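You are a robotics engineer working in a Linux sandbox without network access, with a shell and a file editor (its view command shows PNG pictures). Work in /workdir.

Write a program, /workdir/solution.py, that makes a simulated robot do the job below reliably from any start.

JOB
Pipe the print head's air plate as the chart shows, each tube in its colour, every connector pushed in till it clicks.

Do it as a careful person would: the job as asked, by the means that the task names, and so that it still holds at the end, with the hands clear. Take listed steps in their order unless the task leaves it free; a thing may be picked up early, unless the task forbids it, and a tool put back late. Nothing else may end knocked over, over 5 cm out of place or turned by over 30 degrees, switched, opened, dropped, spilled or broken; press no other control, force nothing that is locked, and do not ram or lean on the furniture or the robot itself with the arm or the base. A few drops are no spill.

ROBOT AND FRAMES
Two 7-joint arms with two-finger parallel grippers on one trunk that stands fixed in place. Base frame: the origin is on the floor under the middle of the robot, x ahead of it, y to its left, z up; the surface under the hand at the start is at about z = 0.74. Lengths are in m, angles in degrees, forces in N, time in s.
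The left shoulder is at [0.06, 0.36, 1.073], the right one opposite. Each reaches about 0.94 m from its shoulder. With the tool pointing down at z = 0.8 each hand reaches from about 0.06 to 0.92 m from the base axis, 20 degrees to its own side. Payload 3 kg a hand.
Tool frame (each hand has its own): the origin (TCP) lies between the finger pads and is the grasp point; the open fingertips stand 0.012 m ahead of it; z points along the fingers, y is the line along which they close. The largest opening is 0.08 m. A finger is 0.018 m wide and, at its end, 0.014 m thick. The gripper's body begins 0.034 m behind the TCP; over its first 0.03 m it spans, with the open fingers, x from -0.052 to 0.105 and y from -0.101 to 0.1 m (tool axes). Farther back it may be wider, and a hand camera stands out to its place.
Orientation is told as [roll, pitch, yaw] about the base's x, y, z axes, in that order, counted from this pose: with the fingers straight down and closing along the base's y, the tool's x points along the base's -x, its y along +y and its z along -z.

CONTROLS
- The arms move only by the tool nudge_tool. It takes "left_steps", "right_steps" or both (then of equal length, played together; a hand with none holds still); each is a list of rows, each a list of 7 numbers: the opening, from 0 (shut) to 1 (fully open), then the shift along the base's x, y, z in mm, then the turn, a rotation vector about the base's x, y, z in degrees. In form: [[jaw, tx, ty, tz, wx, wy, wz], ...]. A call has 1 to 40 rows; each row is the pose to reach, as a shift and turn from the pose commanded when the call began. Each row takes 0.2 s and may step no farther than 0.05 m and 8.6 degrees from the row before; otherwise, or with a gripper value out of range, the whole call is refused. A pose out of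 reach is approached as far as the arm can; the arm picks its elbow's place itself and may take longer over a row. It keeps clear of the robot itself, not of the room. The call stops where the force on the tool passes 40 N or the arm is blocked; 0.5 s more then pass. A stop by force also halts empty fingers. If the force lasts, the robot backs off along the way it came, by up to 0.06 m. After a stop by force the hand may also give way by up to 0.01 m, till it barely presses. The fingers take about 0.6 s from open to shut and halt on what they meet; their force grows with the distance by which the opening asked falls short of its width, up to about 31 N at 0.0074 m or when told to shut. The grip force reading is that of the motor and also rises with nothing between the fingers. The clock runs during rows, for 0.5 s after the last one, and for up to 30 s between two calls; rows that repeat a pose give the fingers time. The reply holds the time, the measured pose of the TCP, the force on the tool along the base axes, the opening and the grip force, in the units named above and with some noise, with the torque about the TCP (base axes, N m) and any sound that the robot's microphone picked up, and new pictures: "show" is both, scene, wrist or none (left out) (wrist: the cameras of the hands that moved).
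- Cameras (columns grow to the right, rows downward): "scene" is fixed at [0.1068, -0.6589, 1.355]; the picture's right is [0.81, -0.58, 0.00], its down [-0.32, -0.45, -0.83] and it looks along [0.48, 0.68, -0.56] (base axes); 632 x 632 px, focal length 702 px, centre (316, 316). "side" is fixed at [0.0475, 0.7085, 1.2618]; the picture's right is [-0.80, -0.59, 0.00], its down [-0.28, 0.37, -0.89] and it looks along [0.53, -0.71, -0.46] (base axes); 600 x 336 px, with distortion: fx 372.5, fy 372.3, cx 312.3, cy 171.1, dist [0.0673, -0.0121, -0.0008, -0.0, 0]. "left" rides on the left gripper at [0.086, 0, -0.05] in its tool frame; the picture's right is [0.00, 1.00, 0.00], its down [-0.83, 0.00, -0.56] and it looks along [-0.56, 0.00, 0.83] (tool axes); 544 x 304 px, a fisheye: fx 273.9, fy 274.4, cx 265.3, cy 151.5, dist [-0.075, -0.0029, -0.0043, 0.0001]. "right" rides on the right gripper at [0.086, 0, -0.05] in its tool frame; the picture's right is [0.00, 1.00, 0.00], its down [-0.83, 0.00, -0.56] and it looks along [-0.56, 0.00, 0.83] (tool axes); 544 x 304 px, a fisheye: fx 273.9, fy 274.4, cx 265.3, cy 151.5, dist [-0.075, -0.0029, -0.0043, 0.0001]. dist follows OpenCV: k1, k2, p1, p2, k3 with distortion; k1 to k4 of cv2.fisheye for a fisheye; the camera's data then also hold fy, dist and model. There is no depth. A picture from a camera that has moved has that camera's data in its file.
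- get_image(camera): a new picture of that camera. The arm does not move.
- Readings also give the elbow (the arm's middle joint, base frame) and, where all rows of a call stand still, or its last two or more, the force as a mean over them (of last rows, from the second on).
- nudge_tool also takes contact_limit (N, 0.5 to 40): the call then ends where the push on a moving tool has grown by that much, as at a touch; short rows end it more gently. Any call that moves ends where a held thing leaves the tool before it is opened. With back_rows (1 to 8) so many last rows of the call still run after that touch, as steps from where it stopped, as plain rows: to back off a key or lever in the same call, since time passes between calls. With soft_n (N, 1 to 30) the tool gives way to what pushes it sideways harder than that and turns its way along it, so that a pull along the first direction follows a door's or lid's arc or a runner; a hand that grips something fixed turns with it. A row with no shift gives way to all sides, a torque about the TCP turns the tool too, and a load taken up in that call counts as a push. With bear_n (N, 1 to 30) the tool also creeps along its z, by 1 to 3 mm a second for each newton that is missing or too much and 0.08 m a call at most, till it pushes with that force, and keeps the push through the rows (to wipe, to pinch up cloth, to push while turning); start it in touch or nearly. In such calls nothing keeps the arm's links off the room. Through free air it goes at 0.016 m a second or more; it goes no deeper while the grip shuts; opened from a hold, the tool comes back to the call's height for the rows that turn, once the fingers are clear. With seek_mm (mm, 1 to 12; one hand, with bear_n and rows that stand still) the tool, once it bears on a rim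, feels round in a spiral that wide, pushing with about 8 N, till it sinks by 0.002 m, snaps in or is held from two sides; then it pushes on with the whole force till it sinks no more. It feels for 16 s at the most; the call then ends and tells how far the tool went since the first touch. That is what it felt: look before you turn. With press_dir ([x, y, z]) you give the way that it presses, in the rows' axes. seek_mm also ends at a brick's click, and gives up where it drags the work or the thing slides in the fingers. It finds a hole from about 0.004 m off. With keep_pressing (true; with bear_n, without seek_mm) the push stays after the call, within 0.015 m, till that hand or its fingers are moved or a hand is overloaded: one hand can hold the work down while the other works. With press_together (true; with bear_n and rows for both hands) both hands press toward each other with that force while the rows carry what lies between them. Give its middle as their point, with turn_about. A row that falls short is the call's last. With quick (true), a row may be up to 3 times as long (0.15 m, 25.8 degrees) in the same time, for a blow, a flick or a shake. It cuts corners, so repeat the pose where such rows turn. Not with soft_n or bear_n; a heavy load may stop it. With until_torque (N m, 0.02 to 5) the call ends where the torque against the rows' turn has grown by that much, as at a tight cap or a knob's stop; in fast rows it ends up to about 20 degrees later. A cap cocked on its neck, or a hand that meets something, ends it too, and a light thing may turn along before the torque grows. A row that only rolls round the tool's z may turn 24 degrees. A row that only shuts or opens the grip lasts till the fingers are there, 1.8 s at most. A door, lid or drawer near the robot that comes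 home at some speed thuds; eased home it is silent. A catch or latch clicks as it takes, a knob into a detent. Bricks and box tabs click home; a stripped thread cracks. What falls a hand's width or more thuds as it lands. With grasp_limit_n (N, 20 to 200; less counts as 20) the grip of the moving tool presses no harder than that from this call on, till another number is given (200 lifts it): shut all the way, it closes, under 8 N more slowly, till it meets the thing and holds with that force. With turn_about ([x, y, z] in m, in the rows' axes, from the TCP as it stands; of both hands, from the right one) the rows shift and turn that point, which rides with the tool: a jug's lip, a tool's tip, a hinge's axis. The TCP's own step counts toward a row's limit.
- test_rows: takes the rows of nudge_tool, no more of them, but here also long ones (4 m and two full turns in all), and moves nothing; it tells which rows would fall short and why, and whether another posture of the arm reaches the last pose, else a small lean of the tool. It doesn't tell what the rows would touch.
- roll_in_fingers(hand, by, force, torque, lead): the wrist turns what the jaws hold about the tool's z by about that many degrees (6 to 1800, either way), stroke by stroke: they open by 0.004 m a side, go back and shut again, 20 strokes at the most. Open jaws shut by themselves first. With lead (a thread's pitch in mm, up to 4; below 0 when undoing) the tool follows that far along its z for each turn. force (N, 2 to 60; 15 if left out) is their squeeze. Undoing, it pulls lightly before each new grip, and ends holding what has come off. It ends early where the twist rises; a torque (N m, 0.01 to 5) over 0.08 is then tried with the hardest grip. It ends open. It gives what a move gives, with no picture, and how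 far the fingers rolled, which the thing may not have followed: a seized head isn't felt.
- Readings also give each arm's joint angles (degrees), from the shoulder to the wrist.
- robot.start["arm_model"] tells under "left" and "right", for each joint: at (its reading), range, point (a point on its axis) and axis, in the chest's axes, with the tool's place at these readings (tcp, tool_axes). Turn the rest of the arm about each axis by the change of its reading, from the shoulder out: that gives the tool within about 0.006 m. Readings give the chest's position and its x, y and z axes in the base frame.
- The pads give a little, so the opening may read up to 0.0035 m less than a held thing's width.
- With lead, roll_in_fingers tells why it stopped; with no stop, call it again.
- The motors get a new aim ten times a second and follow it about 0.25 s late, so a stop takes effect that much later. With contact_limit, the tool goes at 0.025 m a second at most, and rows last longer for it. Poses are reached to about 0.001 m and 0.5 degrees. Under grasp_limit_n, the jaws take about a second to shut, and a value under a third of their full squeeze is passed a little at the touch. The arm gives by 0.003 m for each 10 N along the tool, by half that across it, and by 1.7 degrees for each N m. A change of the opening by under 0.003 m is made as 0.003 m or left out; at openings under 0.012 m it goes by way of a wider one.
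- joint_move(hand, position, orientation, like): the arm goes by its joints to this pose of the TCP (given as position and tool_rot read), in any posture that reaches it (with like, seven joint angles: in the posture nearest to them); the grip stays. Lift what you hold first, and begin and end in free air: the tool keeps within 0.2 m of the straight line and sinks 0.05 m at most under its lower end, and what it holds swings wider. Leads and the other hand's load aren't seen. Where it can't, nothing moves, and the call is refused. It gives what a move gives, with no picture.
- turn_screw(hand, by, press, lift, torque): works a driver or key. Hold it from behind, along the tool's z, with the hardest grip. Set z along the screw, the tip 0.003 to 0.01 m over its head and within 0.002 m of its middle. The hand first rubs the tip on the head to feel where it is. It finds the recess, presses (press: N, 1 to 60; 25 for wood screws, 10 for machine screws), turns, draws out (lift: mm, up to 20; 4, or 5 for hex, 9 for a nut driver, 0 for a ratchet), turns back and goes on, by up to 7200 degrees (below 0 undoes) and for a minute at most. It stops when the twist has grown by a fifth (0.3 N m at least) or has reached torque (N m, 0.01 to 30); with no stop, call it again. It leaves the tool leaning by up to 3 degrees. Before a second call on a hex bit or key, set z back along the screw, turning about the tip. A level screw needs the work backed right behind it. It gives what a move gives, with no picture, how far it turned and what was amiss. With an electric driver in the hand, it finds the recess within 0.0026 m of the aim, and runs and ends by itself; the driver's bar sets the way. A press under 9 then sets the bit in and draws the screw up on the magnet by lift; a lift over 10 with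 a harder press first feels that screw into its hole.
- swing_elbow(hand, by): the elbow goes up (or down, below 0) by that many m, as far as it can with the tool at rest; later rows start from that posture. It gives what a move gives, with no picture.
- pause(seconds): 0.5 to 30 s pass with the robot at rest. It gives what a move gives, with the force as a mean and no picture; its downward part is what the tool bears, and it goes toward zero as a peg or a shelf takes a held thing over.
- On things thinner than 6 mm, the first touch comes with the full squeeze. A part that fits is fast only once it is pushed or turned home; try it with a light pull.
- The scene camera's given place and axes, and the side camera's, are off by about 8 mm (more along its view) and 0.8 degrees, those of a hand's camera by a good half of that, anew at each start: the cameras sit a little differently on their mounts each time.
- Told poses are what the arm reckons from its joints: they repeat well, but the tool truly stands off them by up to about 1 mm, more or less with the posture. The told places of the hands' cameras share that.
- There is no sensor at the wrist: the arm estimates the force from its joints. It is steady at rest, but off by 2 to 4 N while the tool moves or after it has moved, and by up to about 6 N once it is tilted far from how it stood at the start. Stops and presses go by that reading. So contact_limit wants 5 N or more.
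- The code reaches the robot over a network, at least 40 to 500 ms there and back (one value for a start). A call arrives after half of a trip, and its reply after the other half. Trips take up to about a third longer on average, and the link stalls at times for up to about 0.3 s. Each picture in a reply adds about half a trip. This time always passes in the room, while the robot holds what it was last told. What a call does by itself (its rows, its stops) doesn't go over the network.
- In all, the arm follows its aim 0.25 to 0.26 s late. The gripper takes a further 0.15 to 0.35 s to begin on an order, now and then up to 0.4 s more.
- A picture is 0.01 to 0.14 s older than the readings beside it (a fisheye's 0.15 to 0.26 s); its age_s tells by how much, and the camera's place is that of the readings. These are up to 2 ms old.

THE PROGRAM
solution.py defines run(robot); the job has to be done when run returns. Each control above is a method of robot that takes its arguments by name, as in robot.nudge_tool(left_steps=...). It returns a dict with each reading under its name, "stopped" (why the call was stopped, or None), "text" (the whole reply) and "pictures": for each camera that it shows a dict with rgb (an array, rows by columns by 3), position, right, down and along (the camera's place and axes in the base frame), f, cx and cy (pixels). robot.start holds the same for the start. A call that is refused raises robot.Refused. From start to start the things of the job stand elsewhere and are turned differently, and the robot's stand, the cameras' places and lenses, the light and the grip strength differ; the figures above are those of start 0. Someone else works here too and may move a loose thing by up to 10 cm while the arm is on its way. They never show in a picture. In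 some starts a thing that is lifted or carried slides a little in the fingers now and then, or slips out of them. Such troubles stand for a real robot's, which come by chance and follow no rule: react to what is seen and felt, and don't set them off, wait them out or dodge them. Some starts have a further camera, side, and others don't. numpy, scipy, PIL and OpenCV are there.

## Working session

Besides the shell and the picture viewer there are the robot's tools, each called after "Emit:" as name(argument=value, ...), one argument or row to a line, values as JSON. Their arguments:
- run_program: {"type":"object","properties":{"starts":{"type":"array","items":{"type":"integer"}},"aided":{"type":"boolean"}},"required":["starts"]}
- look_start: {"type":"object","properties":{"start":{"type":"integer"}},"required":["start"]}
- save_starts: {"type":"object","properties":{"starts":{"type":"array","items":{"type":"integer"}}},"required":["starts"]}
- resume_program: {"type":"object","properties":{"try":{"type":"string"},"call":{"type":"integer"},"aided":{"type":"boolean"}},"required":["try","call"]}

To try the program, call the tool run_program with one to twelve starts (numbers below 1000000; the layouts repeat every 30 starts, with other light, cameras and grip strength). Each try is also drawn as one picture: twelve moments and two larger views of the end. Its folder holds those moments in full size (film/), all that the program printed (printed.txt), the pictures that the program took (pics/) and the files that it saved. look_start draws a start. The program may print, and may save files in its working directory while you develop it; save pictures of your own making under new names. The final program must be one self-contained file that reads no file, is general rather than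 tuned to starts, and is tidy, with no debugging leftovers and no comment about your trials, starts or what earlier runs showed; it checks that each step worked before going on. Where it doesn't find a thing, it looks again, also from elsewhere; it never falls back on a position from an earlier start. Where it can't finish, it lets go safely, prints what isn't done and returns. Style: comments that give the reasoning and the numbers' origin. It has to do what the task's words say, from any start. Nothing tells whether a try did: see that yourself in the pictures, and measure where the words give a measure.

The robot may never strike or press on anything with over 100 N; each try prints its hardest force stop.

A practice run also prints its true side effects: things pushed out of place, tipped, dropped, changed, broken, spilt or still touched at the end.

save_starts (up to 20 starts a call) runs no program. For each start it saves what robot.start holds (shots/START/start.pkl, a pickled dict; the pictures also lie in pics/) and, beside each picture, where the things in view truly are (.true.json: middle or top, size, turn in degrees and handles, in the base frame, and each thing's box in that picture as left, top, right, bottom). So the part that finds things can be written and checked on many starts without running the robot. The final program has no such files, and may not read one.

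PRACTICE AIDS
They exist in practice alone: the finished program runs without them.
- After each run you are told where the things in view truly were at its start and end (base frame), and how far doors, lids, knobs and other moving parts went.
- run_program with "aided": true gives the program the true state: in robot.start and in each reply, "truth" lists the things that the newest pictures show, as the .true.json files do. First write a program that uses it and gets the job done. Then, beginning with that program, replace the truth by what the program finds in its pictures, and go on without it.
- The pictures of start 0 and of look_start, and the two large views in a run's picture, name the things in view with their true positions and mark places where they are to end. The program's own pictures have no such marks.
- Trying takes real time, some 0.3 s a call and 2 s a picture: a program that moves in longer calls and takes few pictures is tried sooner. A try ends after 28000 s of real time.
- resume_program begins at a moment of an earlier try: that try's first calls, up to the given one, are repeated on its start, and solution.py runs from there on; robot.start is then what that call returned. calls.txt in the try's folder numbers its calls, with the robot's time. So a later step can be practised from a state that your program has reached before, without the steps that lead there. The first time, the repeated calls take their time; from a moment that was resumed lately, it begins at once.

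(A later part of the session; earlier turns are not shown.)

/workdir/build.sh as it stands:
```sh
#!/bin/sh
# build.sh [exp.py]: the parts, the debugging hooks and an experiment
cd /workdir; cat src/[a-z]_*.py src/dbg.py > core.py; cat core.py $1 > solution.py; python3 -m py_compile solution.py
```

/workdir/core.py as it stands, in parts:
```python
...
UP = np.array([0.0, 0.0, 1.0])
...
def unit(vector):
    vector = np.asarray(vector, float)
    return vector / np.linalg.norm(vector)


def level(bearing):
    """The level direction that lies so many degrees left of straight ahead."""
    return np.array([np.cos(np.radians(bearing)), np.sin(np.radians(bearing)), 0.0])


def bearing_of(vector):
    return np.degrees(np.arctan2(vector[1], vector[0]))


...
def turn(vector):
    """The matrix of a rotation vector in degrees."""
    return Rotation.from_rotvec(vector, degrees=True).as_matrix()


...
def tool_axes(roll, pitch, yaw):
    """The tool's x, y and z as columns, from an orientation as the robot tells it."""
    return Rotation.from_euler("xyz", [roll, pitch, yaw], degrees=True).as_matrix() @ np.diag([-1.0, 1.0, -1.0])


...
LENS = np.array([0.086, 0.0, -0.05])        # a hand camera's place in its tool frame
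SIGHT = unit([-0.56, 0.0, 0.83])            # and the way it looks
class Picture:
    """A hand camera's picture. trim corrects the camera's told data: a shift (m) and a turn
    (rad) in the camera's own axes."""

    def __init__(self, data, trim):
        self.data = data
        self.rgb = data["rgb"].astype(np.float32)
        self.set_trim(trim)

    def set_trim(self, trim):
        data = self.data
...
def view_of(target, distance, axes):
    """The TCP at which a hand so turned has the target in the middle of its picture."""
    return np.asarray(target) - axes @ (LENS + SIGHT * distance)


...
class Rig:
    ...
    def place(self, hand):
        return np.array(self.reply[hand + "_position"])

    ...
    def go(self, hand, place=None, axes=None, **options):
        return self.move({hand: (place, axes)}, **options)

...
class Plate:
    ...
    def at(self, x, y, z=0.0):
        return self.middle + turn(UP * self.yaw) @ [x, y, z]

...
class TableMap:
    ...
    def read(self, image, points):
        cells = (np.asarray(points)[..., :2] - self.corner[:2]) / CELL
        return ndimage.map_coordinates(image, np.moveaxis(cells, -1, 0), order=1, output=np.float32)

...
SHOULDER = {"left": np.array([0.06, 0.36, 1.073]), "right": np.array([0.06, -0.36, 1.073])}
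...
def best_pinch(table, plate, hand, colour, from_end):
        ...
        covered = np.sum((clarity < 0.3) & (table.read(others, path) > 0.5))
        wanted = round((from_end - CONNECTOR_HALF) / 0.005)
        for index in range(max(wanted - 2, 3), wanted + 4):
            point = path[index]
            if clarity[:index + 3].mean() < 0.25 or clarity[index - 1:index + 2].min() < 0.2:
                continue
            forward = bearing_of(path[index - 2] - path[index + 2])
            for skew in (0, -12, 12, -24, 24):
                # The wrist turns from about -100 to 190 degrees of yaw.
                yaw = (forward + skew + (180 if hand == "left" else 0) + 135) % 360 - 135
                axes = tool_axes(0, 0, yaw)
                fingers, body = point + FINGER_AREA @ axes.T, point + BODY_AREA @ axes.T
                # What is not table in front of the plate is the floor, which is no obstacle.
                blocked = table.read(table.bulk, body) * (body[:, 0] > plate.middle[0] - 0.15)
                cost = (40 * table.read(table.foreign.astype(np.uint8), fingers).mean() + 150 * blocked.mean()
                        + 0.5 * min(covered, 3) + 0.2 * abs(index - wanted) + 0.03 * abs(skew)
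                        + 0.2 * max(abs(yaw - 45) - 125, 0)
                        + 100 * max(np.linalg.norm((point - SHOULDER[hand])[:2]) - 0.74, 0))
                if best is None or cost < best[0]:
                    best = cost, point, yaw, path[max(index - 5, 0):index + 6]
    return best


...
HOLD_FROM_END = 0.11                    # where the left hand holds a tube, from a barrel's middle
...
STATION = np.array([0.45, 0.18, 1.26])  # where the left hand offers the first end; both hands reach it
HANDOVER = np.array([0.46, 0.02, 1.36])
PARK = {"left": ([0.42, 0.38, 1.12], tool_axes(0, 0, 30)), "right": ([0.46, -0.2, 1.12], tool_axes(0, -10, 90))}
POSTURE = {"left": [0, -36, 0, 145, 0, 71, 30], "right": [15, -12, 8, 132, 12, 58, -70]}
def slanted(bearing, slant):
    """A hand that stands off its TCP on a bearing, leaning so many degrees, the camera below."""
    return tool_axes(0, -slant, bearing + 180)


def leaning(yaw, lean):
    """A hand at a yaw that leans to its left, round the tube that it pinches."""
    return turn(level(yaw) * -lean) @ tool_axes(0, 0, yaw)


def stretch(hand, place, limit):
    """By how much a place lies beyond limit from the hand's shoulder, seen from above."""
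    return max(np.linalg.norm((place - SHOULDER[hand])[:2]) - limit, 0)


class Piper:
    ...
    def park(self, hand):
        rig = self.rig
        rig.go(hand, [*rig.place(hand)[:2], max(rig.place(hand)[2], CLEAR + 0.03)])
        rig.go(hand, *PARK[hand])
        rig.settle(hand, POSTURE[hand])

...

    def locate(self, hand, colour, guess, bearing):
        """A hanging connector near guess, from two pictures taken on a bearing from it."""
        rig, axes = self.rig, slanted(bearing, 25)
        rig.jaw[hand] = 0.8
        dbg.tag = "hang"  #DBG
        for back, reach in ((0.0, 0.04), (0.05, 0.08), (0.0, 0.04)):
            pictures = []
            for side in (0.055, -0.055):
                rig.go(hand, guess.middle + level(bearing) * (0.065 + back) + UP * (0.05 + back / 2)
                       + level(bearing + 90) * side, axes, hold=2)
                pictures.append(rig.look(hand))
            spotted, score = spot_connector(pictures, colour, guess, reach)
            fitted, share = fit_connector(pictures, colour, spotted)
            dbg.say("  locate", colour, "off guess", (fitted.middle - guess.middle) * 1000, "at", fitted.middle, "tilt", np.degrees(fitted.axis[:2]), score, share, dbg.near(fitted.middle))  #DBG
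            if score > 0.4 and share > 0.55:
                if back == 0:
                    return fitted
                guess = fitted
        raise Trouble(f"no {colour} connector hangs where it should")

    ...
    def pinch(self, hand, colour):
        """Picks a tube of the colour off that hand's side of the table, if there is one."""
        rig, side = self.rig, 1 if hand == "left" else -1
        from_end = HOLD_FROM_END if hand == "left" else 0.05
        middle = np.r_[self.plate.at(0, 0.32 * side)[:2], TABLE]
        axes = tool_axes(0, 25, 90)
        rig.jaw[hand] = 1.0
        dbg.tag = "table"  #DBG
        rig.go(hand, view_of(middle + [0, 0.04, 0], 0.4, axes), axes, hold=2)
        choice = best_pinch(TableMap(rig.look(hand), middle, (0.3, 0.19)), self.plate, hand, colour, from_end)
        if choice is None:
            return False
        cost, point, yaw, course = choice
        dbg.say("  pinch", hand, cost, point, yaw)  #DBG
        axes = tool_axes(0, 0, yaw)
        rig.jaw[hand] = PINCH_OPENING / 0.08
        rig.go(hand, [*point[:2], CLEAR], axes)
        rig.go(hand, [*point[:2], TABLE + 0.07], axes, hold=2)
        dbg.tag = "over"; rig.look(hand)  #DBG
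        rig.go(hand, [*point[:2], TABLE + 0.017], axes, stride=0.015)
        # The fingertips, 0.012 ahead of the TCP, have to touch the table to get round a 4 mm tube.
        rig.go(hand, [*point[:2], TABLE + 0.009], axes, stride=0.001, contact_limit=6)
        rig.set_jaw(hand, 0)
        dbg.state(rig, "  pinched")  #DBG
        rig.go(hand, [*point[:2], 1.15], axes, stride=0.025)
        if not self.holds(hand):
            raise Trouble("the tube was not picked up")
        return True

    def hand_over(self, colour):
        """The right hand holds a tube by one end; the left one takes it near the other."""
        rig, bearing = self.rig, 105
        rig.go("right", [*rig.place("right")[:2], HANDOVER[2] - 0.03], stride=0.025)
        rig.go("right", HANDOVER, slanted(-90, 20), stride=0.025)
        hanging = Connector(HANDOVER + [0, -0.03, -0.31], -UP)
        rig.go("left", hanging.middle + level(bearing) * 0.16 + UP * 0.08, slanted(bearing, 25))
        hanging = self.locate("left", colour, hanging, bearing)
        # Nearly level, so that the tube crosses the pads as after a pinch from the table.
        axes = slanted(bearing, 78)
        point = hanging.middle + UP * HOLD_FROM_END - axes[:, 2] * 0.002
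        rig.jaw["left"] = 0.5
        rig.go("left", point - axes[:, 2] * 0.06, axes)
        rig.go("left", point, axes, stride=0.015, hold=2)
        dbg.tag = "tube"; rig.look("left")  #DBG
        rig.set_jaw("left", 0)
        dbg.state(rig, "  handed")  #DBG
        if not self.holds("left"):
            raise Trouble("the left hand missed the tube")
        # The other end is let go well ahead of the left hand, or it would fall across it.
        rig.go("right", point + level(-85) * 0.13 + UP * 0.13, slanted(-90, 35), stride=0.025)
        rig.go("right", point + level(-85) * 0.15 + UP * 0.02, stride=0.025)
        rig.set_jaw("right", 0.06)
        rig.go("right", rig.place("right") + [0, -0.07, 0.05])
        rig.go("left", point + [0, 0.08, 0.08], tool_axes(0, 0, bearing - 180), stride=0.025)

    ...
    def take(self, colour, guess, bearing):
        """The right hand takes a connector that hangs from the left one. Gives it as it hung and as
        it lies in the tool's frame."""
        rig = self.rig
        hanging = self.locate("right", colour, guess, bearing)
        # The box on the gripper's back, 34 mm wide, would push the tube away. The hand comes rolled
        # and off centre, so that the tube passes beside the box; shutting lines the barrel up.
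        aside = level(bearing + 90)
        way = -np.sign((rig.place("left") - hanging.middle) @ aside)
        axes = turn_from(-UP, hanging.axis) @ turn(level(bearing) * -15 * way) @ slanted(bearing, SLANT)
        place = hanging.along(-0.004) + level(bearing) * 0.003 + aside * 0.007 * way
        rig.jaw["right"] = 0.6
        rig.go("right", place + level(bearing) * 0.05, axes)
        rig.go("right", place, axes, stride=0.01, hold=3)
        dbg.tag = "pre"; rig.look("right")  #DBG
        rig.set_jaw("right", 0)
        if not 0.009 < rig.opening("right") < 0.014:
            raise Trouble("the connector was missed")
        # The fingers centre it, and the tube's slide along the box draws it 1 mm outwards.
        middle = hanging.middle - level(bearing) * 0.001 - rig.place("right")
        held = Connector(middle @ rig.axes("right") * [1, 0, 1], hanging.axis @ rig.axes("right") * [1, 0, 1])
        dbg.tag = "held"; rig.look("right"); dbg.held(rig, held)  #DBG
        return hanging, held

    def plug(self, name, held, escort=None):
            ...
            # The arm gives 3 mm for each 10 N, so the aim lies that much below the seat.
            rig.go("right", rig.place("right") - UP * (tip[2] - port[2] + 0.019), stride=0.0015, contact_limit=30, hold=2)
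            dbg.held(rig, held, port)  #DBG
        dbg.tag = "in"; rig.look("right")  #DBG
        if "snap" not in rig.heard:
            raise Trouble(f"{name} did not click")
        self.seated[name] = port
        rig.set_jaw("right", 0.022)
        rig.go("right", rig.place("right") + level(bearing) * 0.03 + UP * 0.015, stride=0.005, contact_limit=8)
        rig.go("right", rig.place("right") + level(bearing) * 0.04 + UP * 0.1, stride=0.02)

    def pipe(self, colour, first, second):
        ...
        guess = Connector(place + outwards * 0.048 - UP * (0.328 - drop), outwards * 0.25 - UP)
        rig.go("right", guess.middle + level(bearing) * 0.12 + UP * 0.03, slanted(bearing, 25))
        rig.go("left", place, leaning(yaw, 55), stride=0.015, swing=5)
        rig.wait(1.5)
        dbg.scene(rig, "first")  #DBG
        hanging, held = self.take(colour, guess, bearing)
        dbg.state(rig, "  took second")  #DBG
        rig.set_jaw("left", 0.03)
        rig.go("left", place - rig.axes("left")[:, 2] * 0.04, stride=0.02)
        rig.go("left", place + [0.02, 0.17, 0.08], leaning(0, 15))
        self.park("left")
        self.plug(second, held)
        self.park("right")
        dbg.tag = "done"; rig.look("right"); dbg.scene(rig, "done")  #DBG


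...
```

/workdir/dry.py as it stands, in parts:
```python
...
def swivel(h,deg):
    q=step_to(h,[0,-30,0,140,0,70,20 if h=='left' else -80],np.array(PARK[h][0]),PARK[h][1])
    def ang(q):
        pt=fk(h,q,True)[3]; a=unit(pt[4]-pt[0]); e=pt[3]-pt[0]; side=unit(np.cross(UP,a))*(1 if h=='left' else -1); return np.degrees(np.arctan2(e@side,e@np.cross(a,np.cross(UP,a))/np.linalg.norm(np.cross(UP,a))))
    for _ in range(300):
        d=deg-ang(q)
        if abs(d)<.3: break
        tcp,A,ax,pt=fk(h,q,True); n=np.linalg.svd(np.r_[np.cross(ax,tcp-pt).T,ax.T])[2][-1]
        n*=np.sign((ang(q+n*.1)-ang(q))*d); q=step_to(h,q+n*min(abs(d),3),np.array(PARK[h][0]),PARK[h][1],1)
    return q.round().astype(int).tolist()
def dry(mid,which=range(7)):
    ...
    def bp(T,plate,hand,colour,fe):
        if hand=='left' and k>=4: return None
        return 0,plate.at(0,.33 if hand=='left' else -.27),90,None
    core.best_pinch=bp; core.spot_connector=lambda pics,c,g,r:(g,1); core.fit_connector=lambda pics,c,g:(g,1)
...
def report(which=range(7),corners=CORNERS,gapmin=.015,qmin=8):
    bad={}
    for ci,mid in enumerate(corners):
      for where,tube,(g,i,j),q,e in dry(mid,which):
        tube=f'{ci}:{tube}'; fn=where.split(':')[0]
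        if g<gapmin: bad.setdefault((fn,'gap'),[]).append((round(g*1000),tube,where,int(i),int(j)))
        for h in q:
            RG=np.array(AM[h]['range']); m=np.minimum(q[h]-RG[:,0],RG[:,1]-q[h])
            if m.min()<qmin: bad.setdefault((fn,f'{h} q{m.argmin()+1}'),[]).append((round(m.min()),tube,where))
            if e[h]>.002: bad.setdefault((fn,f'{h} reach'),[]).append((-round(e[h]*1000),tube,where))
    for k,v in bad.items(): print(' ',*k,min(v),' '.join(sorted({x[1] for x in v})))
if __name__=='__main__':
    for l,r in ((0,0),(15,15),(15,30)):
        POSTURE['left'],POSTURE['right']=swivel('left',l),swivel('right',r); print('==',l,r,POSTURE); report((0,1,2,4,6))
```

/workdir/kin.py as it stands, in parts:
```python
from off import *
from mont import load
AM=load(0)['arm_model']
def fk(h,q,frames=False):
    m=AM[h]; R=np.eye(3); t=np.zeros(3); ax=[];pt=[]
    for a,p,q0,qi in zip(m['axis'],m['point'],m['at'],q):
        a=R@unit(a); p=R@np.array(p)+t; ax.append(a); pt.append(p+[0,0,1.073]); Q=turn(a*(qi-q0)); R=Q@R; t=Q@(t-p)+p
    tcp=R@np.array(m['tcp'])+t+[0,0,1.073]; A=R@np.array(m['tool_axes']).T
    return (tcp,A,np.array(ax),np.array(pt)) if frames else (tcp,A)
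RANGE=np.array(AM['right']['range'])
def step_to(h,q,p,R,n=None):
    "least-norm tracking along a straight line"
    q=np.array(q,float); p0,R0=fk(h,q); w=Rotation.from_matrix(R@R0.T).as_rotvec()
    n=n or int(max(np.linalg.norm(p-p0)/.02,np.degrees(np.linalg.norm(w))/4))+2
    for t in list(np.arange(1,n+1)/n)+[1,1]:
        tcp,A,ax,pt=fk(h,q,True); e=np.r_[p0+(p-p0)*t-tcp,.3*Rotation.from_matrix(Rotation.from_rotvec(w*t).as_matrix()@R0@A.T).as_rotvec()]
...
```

```bash
cd /workdir && python3 - <<'EOF'
s=open('src/d_table.py').read()
s=s.replace('''the camera
    on that barrel's side (left hand) or on the other (right hand). Gives''','''the camera
    on the side of the other end. Gives''')
s=s.replace('''                # The wrist turns from about -100 to 190 degrees of yaw.
                yaw = (forward + skew + (180 if hand == "left" else 0) + 135) % 360 - 135
''','''                # The wrist turns 164 degrees either way from the middle of its range.
                middle = bearing_of(point - SHOULDER[hand]) + (-45 if hand == "left" else 45)
                yaw = (forward + skew - middle + 180) % 360 - 180 + middle
''').replace("0.2 * max(abs(yaw - 45) - 125, 0)","0.4 * max(abs(yaw - middle) - 140, 0)")
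open('src/d_table.py','w').write(s)

s=open('src/f_steps.py').read()
s=s.replace('''def leaning(yaw, lean):
    """A hand at a yaw that leans to its left, round the tube that it pinches."""
    return turn(level(yaw) * -lean) @ tool_axes(0, 0, yaw)''','''def leaning(heading, lean):
    """The left hand with the camera, and so the tube's long end, on a heading. It leans to the
    left of that, round the tube that it pinches."""
    return turn(level(heading) * -lean) @ tool_axes(0, 0, heading + 180)''')
s=s.replace('''"left": ([0.42, 0.38, 1.12], tool_axes(0, 0, 30))''','''"left": ([0.46, 0.36, 1.12], tool_axes(0, 0, -90))''')
s=s.replace('''    def locate(self, hand, colour, guess, bearing):
        """A hanging connector near guess, from two pictures taken on a bearing from it."""
        rig, axes = self.rig, slanted(bearing, 25)
''','''    def locate(self, hand, colour, guess, axes):
        """A hanging connector near guess, from two pictures of a hand so turned."""
        rig = self.rig
''')
s=s.replace('''            for side in (0.055, -0.055):
                rig.go(hand, guess.middle + level(bearing) * (0.065 + back) + UP * (0.05 + back / 2)
                       + level(bearing + 90) * side, axes, hold=2)
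''','''            for side in (0.055, -0.055):
                rig.go(hand, vantage(guess.middle, axes, back) + axes[:, 1] * side, axes, hold=2)
''')
s=s.replace('''def stretch(''','''def vantage(target, axes, back=0.0):
    """The TCP from which the camera sees a hanging connector from 25 degrees above, against the
    table, and the fingers stay 6 cm short of it."""
    sight = unit(axes @ SIGHT * [1, 1, 0]) * 0.91 - UP * 0.42
    return target - sight * (0.175 + back) - axes @ LENS


def stretch(''')
s=s.replace('self.locate("right", colour, guess, bearing)','self.locate("right", colour, guess, slanted(bearing, 25))')
s=s.replace('''        axes = tool_axes(0, 25, 90)
''','''        axes = tool_axes(0, 25, -90 * side)
''').replace("view_of(middle + [0, 0.04, 0], 0.4, axes)","view_of(middle - [0, 0.04 * side, 0], 0.4, axes)")
a=s.index('        rig.go("left", hanging.middle + level(bearing) * 0.16'); b=s.index('        rig.jaw["left"] = 0.5')
s=s[:a]+'''        # Level and with the camera on top, so that the tube lies in the fingers as after a pinch.
        axes = slanted(bearing, 90) @ turn([0, 0, 180])
        rig.go("left", vantage(hanging.middle, axes, 0.06), tool_axes(0, 0, 0))
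        rig.go("left", vantage(hanging.middle, axes, 0.03), axes)
        hanging = self.locate("left", colour, hanging, axes)
        point = hanging.middle + UP * HOLD_FROM_END - axes[:, 2] * 0.002
'''+s[b:]
s=s.replace('''tool_axes(0, 0, bearing - 180), stride=0.025)''','''tool_axes(0, 0, 45), stride=0.025)
        self.park("right")
        rig.go("left", STATION, tool_axes(0, 0, -60), stride=0.025)''')
s=s.replace('''        rig.go("right", rig.place("right") + level(bearing) * 0.03 + UP * 0.015, stride=0.005, contact_limit=8)
        rig.go("right", rig.place("right") + level(bearing) * 0.04 + UP * 0.1, stride=0.02)''','''        rig.go("right", rig.place("right") + level(bearing) * 0.04 + UP * 0.02, stride=0.005, contact_limit=8)
        rig.go("right", rig.place("right") + [0, -0.01, 0.1], slanted(-85, 25), stride=0.02)''')
s=s.replace('''        rig.go("left", place - rig.axes("left")[:, 2] * 0.04, stride=0.02)
        rig.go("left", place + [0.02, 0.17, 0.08], leaning(0, 15))''','''        rig.go("left", place - rig.axes("left")[:, 2] * 0.03, stride=0.02)
        rig.go("left", place + [0.02, 0.15, 0.08], leaning(30, 15))''')
open('src/f_steps.py','w').write(s)
s=open('dry.py').read()
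s=s.replace("plate.at(0,.33 if hand=='left' else -.27),90,None","plate.at(0,.33 if hand=='left' else -.27),-90 if hand=='left' else 90,None").replace("20 if h=='left' else -80","-90 if h=='left' else -80")
s=s.replace("((0,0),(15,15),(15,30))","((0,0),(15,-10),(30,0))")
s=s.replace("fn=where.split(':')[0]","fn=where").replace("tube,where","tube")
open('dry.py','w').write(s)
EOF
./build.sh; time python3 dry.py 2>&1 | head -80; grep -n "" core.py | sed -n '755,835p' | grep "stem_to\|rig.go\|park\|rig.move" | cut -c1-120
```

```text
== 0 0 {'left': [0, -28, 0, 139, 0, 69, -90], 'right': [18, -24, 0, 137, 11, 64, -76]}
  plug:782 left q4 (8, '0:P') 0:P
  plug:783 left q4 (7, '0:P') 0:P
  plug:787 left q4 (6, '0:P') 0:P
  pipe:829 left q4 (3, '0:P') 0:P
  pipe:835 left q4 (0, '0:P') 0:P
  pipe:836 left q4 (1, '0:P') 0:P
  plug:783 left q7 (7, '0:1A') 0:1A 1:1A 1:P
  plug:787 left q7 (6, '0:1A') 0:1A 1:1A 1:P
  pipe:829 left q7 (-69, '2:P') 0:1A 0:1B 0:2B 0:3A 1:1A 1:1B 1:P 2:1A 2:1B 2:P 3:P
  pipe:835 left q7 (-58, '2:P') 0:1A 0:1B 0:2B 0:3A 1:1A 1:1B 1:P 2:1A 2:1B 2:P 3:P
  locate:658 left q4 (5, '0:2B') 0:2B 0:3A 1:2B 1:3A 2:2B 2:3A 3:2B 3:3A
  plug:782 gap (-1, '2:2B', 0, 54) 0:2B 0:3A 2:1A 2:1B 2:2B 2:3A
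  plug:783 gap (-1, '0:3A', 0, 54) 0:2B 0:3A 2:1A 2:1B 2:2B 2:3A
  plug:787 gap (0, '0:3A', 0, 54) 0:2B 0:3A 2:1A 2:1B 2:2B 2:3A
  plug:788 gap (0, '0:3A', 0, 54) 0:2B 0:3A 2:1A 2:1B 2:2B 2:3A
  plug:771 gap (6, '2:3A', 0, 54) 0:3A 2:1B 2:2B 2:3A
  plug:781 gap (7, '2:3A', 0, 54) 0:3A 2:1B 2:2B 2:3A
  pipe:836 left q7 (-87, '2:P') 0:3A 1:1A 2:1B 2:P 3:P
  pipe:837 left q7 (-87, '2:P') 0:3A 2:1B 2:P 3:P
  locate:658 right q4 (4, '2:P') 2:P
  pipe:837 left q6 (-44, '3:P') 2:1B 3:P
  plug:767 right q4 (6, '2:1B') 2:1B 2:2B
  plug:771 right q4 (2, '2:2B') 2:1B 2:2B
  plug:781 right q4 (5, '2:2B') 2:1B 2:2B
  plug:803 right q4 (6, '2:1B') 2:1B 2:2B
== 15 -10 {'left': [27, -31, -23, 139, -12, 70, -79], 'right': [-3, -26, 18, 137, 19, 66, -83]}
  plug:771 left q4 (8, '0:P') 0:P
  plug:782 left q4 (6, '0:P') 0:P
  plug:783 left q4 (5, '0:P') 0:P
  plug:787 left q4 (5, '0:P') 0:P
  pipe:829 left q4 (-3, '0:P') 0:P
  pipe:835 left q4 (-4, '0:P') 0:P
  pipe:836 left q4 (-2, '0:P') 0:P
  plug:803 right reach (-2, '0:1A') 0:1A
  plug:771 right q6 (6, '0:1B') 0:1B
  plug:782 right q6 (1, '0:1B') 0:1B
  plug:783 right q6 (0, '0:1B') 0:1B 2:1A
  plug:788 right q6 (0, '0:1B') 0:1B 2:1A
  plug:802 right q6 (0, '0:1B') 0:1B 2:1A
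  locate:658 left q4 (6, '0:2B') 0:2B 0:3A 1:2B 1:3A 2:2B 2:3A 3:2B 3:3A
  pipe:829 left q7 (-15, '3:P') 0:2B 1:1A 1:1B 1:P 2:1A 2:1B 3:P
  pipe:835 left q7 (-24, '0:2B') 0:2B 0:3A 1:1A 1:1B 1:P 2:1A 2:1B 3:P
  pipe:836 left q7 (-58, '0:2B') 0:2B 1:1A
  pipe:837 left q7 (-58, '0:2B') 0:2B
  pipe:837 left q6 (-53, '2:P') 0:2B 2:P
  plug:771 gap (6, '2:3A', 0, 54) 0:3A 2:1B 2:2B 2:3A
  plug:781 gap (7, '2:3A', 0, 54) 0:3A 2:1B 2:2B 2:3A
  plug:782 gap (-1, '0:3A', 0, 54) 0:3A 2:1A 2:1B 2:2B 2:3A
  plug:783 gap (-1, '0:3A', 0, 54) 0:3A 2:1B 2:2B 2:3A
  plug:787 gap (-1, '2:2B', 0, 54) 0:3A 2:1B 2:2B 2:3A
  plug:788 gap (-1, '2:2B', 0, 54) 0:3A 2:1B 2:2B 2:3A
  plug:782 left q7 (3, '1:1A') 1:1A 1:1B
  plug:783 left q7 (2, '1:1A') 1:1A 1:1B
  plug:787 left q7 (1, '1:1A') 1:1A 1:1B
  pipe:829 left q6 (-16, '2:P') 2:P
  locate:658 right q4 (6, '2:P') 2:P
  pipe:835 left q6 (-16, '2:P') 2:P
  pipe:836 left q6 (-41, '2:P') 2:P
  plug:767 right q4 (7, '2:1B') 2:1B
  plug:771 right q4 (3, '2:1B') 2:1B 2:2B
  plug:781 right q4 (6, '2:1B') 2:1B 2:2B
  plug:803 right q4 (7, '2:1B') 2:1B
== 30 0 {'left': [47, -38, -40, 138, -24, 74, -69], 'right': [18, -24, 0, 137, 11, 64, -76]}
  plug:782 left q4 (7, '0:P') 0:P
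  plug:783 left q4 (6, '0:P') 0:P
  plug:787 left q4 (6, '0:P') 0:P
  pipe:829 left q4 (-2, '0:P') 0:P
  pipe:835 left q4 (-3, '0:P') 0:P
  pipe:836 left q4 (-1, '0:P') 0:P
  locate:658 left q4 (7, '0:2B') 0:2B 0:3A 1:2B 1:3A 2:2B 2:3A 3:2B 3:3A
  plug:782 gap (-1, '2:2B', 0, 54) 0:2B 0:3A 2:1A 2:1B 2:2B 2:3A
  plug:783 gap (-1, '0:3A', 0, 54) 0:2B 0:3A 2:1A 2:1B 2:2B 2:3A
  plug:787 gap (0, '0:3A', 0, 54) 0:2B 0:3A 2:1A 2:1B 2:2B 2:3A
  plug:788 gap (0, '0:3A', 0, 54) 0:2B 0:3A 2:1A 2:1B 2:2B 2:3A
  plug:771 gap (6, '2:3A', 0, 54) 0:3A 2:1B 2:2B 2:3A
  plug:781 gap (7, '2:3A', 0, 54) 0:3A 2:1B 2:2B 2:3A
  pipe:829 left q1 (-83, '2:2B') 0:3A 1:2B 1:3A 2:1A 2:1B 2:2B 3:2B
  pipe:835 left q1 (-87, '2:2B') 0:3A 1:2B 1:3A 2:1B 2:2B 3:2B
  pipe:836 left q1 (-84, '2:2B') 0:3A 1:3A 2:1B 2:2B 3:2B
760:        def stem_to(tip, **options):
764:            return rig.move(goals, **options)
767:        stem_to(port + UP * (0.2 if escort is not None else 0.13), stride=0.025)
771:            stem_to(port + UP * 0.075 + level(bearing + 90) * side, stride=0.025, hold=2)
781:        stem_to(port + UP * 0.075)
782:        stem_to(port + UP * 0.015, stride=0.015)
783:        stem_to(port + UP * 0.002, stride=0.004, contact_limit=8, hold=2)
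787:            rig.go("left", port - UP * 0.005 + escort[0])
788:        rig.go("right", hold=4, bear_n=22, seek_mm=4, press_dir=[0, 0, -1])
795:            rig.go("right", rig.place("right") - UP * (tip[2] - port[2] + 0.019), stride=0.0015, contact_limit=30, h
802:        rig.go("right", rig.place("right") + level(bearing) * 0.04 + UP * 0.02, stride=0.005, contact_limit=8)
803:        rig.go("right", rig.place("right") + [0, -0.01, 0.1], slanted(-85, 25), stride=0.02)
808:            self.park("left")
812:        rig.go("left", [*rig.place("left")[:2], STATION[2]], stride=0.025)
813:        rig.move({"left": (STATION, leaning(30, 20)), "right": (STATION + [0.03, -0.22, -0.17], slanted(-80, 25))},
828:        rig.go("right", guess.middle + level(bearing) * 0.12 + UP * 0.03, slanted(bearing, 25))
829:        rig.go("left", place, leaning(yaw, 55), stride=0.015, swing=5)
835:        rig.go("left", place - rig.axes("left")[:, 2] * 0.03, stride=0.02)
real	0m25.371s
user	0m25.248s
sys	0m0.124s
```

```bash
cd /workdir && ls && cat build.sh && wc -l src/* && cat src/a_geom.py src/b_rig.py
```

```text
__pycache__
build.sh
cal0.pkl
core.py
dry.py
e1.py
e2.py
e3.py
exp.py
exp_base.py
kin.py
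lib0.py
lib1.py
mont.py
off.py
pics
plates.pkl
runs
shots
solution.py
src
start0
t1.py
t10.py
t11.py
t12.py
t13.py
t2.py
t3.py
t4.py
t5.py
t6.py
t7.py
t8.py
t9.py
v
#!/bin/sh
# build.sh [exp.py]: the parts, the debugging hooks and an experiment
cd /workdir; cat src/[a-z]_*.py src/dbg.py > core.py; cat core.py $1 > solution.py; python3 -m py_compile solution.py
  103 src/a_geom.py
   77 src/b_rig.py
  129 src/c_plate.py
  133 src/d_table.py
   33 src/dbg.py
  111 src/e_fit.py
  297 src/f_steps.py
  883 total
import cv2
import numpy as np
from scipy import ndimage
from scipy.optimize import least_squares
from scipy.spatial.transform import Rotation

UP = np.array([0.0, 0.0, 1.0])


# ---------------------------------------------------------------- geometry

def unit(vector):
    vector = np.asarray(vector, float)
    return vector / np.linalg.norm(vector)


def level(bearing):
    """The level direction that lies so many degrees left of straight ahead."""
    return np.array([np.cos(np.radians(bearing)), np.sin(np.radians(bearing)), 0.0])


def bearing_of(vector):
    return np.degrees(np.arctan2(vector[1], vector[0]))


def angle_between(a, b):
    return np.degrees(np.arccos(np.clip(unit(a) @ unit(b), -1, 1)))


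def turn(vector):
    """The matrix of a rotation vector in degrees."""
    return Rotation.from_rotvec(vector, degrees=True).as_matrix()


def turn_from(a, b):
    """The least rotation that takes the direction a to b."""
    axis = np.cross(unit(a), unit(b))
    return turn(axis / max(np.linalg.norm(axis), 1e-9) * angle_between(a, b))


def tool_axes(roll, pitch, yaw):
    """The tool's x, y and z as columns, from an orientation as the robot tells it."""
    return Rotation.from_euler("xyz", [roll, pitch, yaw], degrees=True).as_matrix() @ np.diag([-1.0, 1.0, -1.0])


# ---------------------------------------------------------------- cameras

LENS = np.array([0.086, 0.0, -0.05])        # a hand camera's place in its tool frame
SIGHT = unit([-0.56, 0.0, 0.83])            # and the way it looks


class Picture:
    """A hand camera's picture. trim corrects the camera's told data: a shift (m) and a turn
    (rad) in the camera's own axes."""

    def __init__(self, data, trim):
        self.data = data
        self.rgb = data["rgb"].astype(np.float32)
        self.set_trim(trim)

    def set_trim(self, trim):
        data = self.data
        told = Rotation.from_matrix(np.array([data["right"], data["down"], data["along"]]).T)
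        self.eye = np.array(data["position"]) + told.apply(trim[:3])
        self.axes = (told * Rotation.from_rotvec(trim[3:6])).as_matrix()
        self.focal = np.array([data["f"], data["fy"]])
        self.centre = np.array([data["cx"], data["cy"]])

    def bend(self, angle):
        """The fisheye's image radius, over the angle off its axis."""
        return np.polyval([*self.data["dist"][::-1], 1.0], angle * angle)

    def project(self, points):
        local = (np.asarray(points) - self.eye) @ self.axes
        radius = np.hypot(local[..., 0], local[..., 1]) + 1e-12
        angle = np.minimum(np.arctan2(radius, local[..., 2]), 1.45)
        return self.centre + self.focal * local[..., :2] * (angle * self.bend(angle) / radius)[..., None]

    def shows(self, points, margin=3):
        """Whether points lie in the picture; its corners, past 62 degrees, are black."""
        rows, columns = self.rgb.shape[:2]
        pixel = self.project(points)
        sight = np.asarray(points) - self.eye
        ahead = sight @ self.axes[:, 2] > 0.47 * np.linalg.norm(sight, axis=-1)
        return ahead & np.all((pixel > margin) & (pixel < [columns - 1 - margin, rows - 1 - margin]), axis=-1)

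    def sample(self, points, image=None):
        """The image (by default the colours) at a two-dimensional array of points."""
        pixel = self.project(points).astype(np.float32)
        return cv2.remap(self.rgb if image is None else image, pixel[..., 0], pixel[..., 1],
                         cv2.INTER_LINEAR, borderMode=cv2.BORDER_REPLICATE)


def level_grid(middle, half, step):
    """Points of a level plane round middle; rows run along x and columns along y."""
    x, y = (np.arange(-round(h / step), round(h / step) + 1) * step for h in np.broadcast_to(half, 2))
    return np.stack(np.broadcast_arrays(x[:, None], y[None, :], 0.0), axis=-1) + middle


def view_of(target, distance, axes):
    """The TCP at which a hand so turned has the target in the middle of its picture."""
    return np.asarray(target) - axes @ (LENS + SIGHT * distance)


# ---------------------------------------------------------------- arms

class Trouble(Exception):
    """A step did not work."""


class Rig:
    """The two arms, with the newest readings and the trim of their cameras."""

    def __init__(self, robot):
        self.robot = robot
        self.reply = robot.start
        self.jaw = {hand: 1.0 for hand in ("left", "right")}
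        self.trim = {hand: np.zeros(6) for hand in ("left", "right")}
        self.heard = ""

    def take(self, reply):
        self.reply = reply
        self.heard += " ".join(line for line in reply["text"].splitlines() if line.startswith("heard"))
        dbg.reply(self)  #DBG

    def place(self, hand):
        return np.array(self.reply[hand + "_position"])

    def axes(self, hand):
        return tool_axes(*self.reply[hand + "_tool_rot"])

    def opening(self, hand):
        return self.reply[hand + "_opening"]

    def move(self, goals, hold=0, stride=0.035, swing=8.0, **options):
        """Takes each hand of goals to its (place, axes) on a straight line, both together; None
        keeps either as it is. Rows are reckoned from the measured pose, so errors don't add up.
        stride (m) and swing (degrees) are a row's longest step. Tells whether no stop came."""
        paths, count = {}, 1
        for hand, (place, axes) in goals.items():
            shift = np.zeros(3) if place is None else np.asarray(place) - self.place(hand)
            spin = np.zeros(3) if axes is None else Rotation.from_matrix(
                axes @ self.axes(hand).T).as_rotvec(degrees=True)
            count = max(count, int(np.ceil(max(np.linalg.norm(shift) / stride, np.linalg.norm(spin) / swing))))
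            paths[hand] = np.r_[shift * 1000, spin]
        shares, done = [*np.arange(1, count + 1) / count] + [1.0] * hold, 0.0
        while shares:
            part, shares = shares[:40], shares[40:]
            steps = {hand + "_steps": [[self.jaw[hand], *(path * (share - done)).tolist()] for share in part]
                     for hand, path in paths.items()}
            self.take(self.robot.nudge_tool(**steps, **options))
            if self.reply["stopped"]:
                return False
            done = part[-1]
        dbg.goal(self, goals)  #DBG
        return True

    def go(self, hand, place=None, axes=None, **options):
        return self.move({hand: (place, axes)}, **options)

    def settle(self, hand, posture):
        """Brings the elbow back to a known posture, from which it wanders off move by move."""
        if np.abs(np.subtract(self.reply[hand + "_joint angles"], posture)).max() > 8:
            self.take(self.robot.joint_move(hand=hand, position=self.reply[hand + "_position"],
                                            orientation=self.reply[hand + "_tool_rot"], like=posture))

    def set_jaw(self, hand, opening):
        """Opens or shuts the fingers to a width in m; a lone row lasts till they are there."""
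        self.jaw[hand] = opening / 0.08
        self.go(hand, hold=3)

    def wait(self, seconds):
        self.take(self.robot.pause(seconds=seconds))

    def look(self, hand):
        """A picture from a hand at rest."""
        reply = self.robot.get_image(camera=hand)
        dbg.picture(self, hand, reply)  #DBG
        return Picture(reply["pictures"][hand], self.trim[hand])
```

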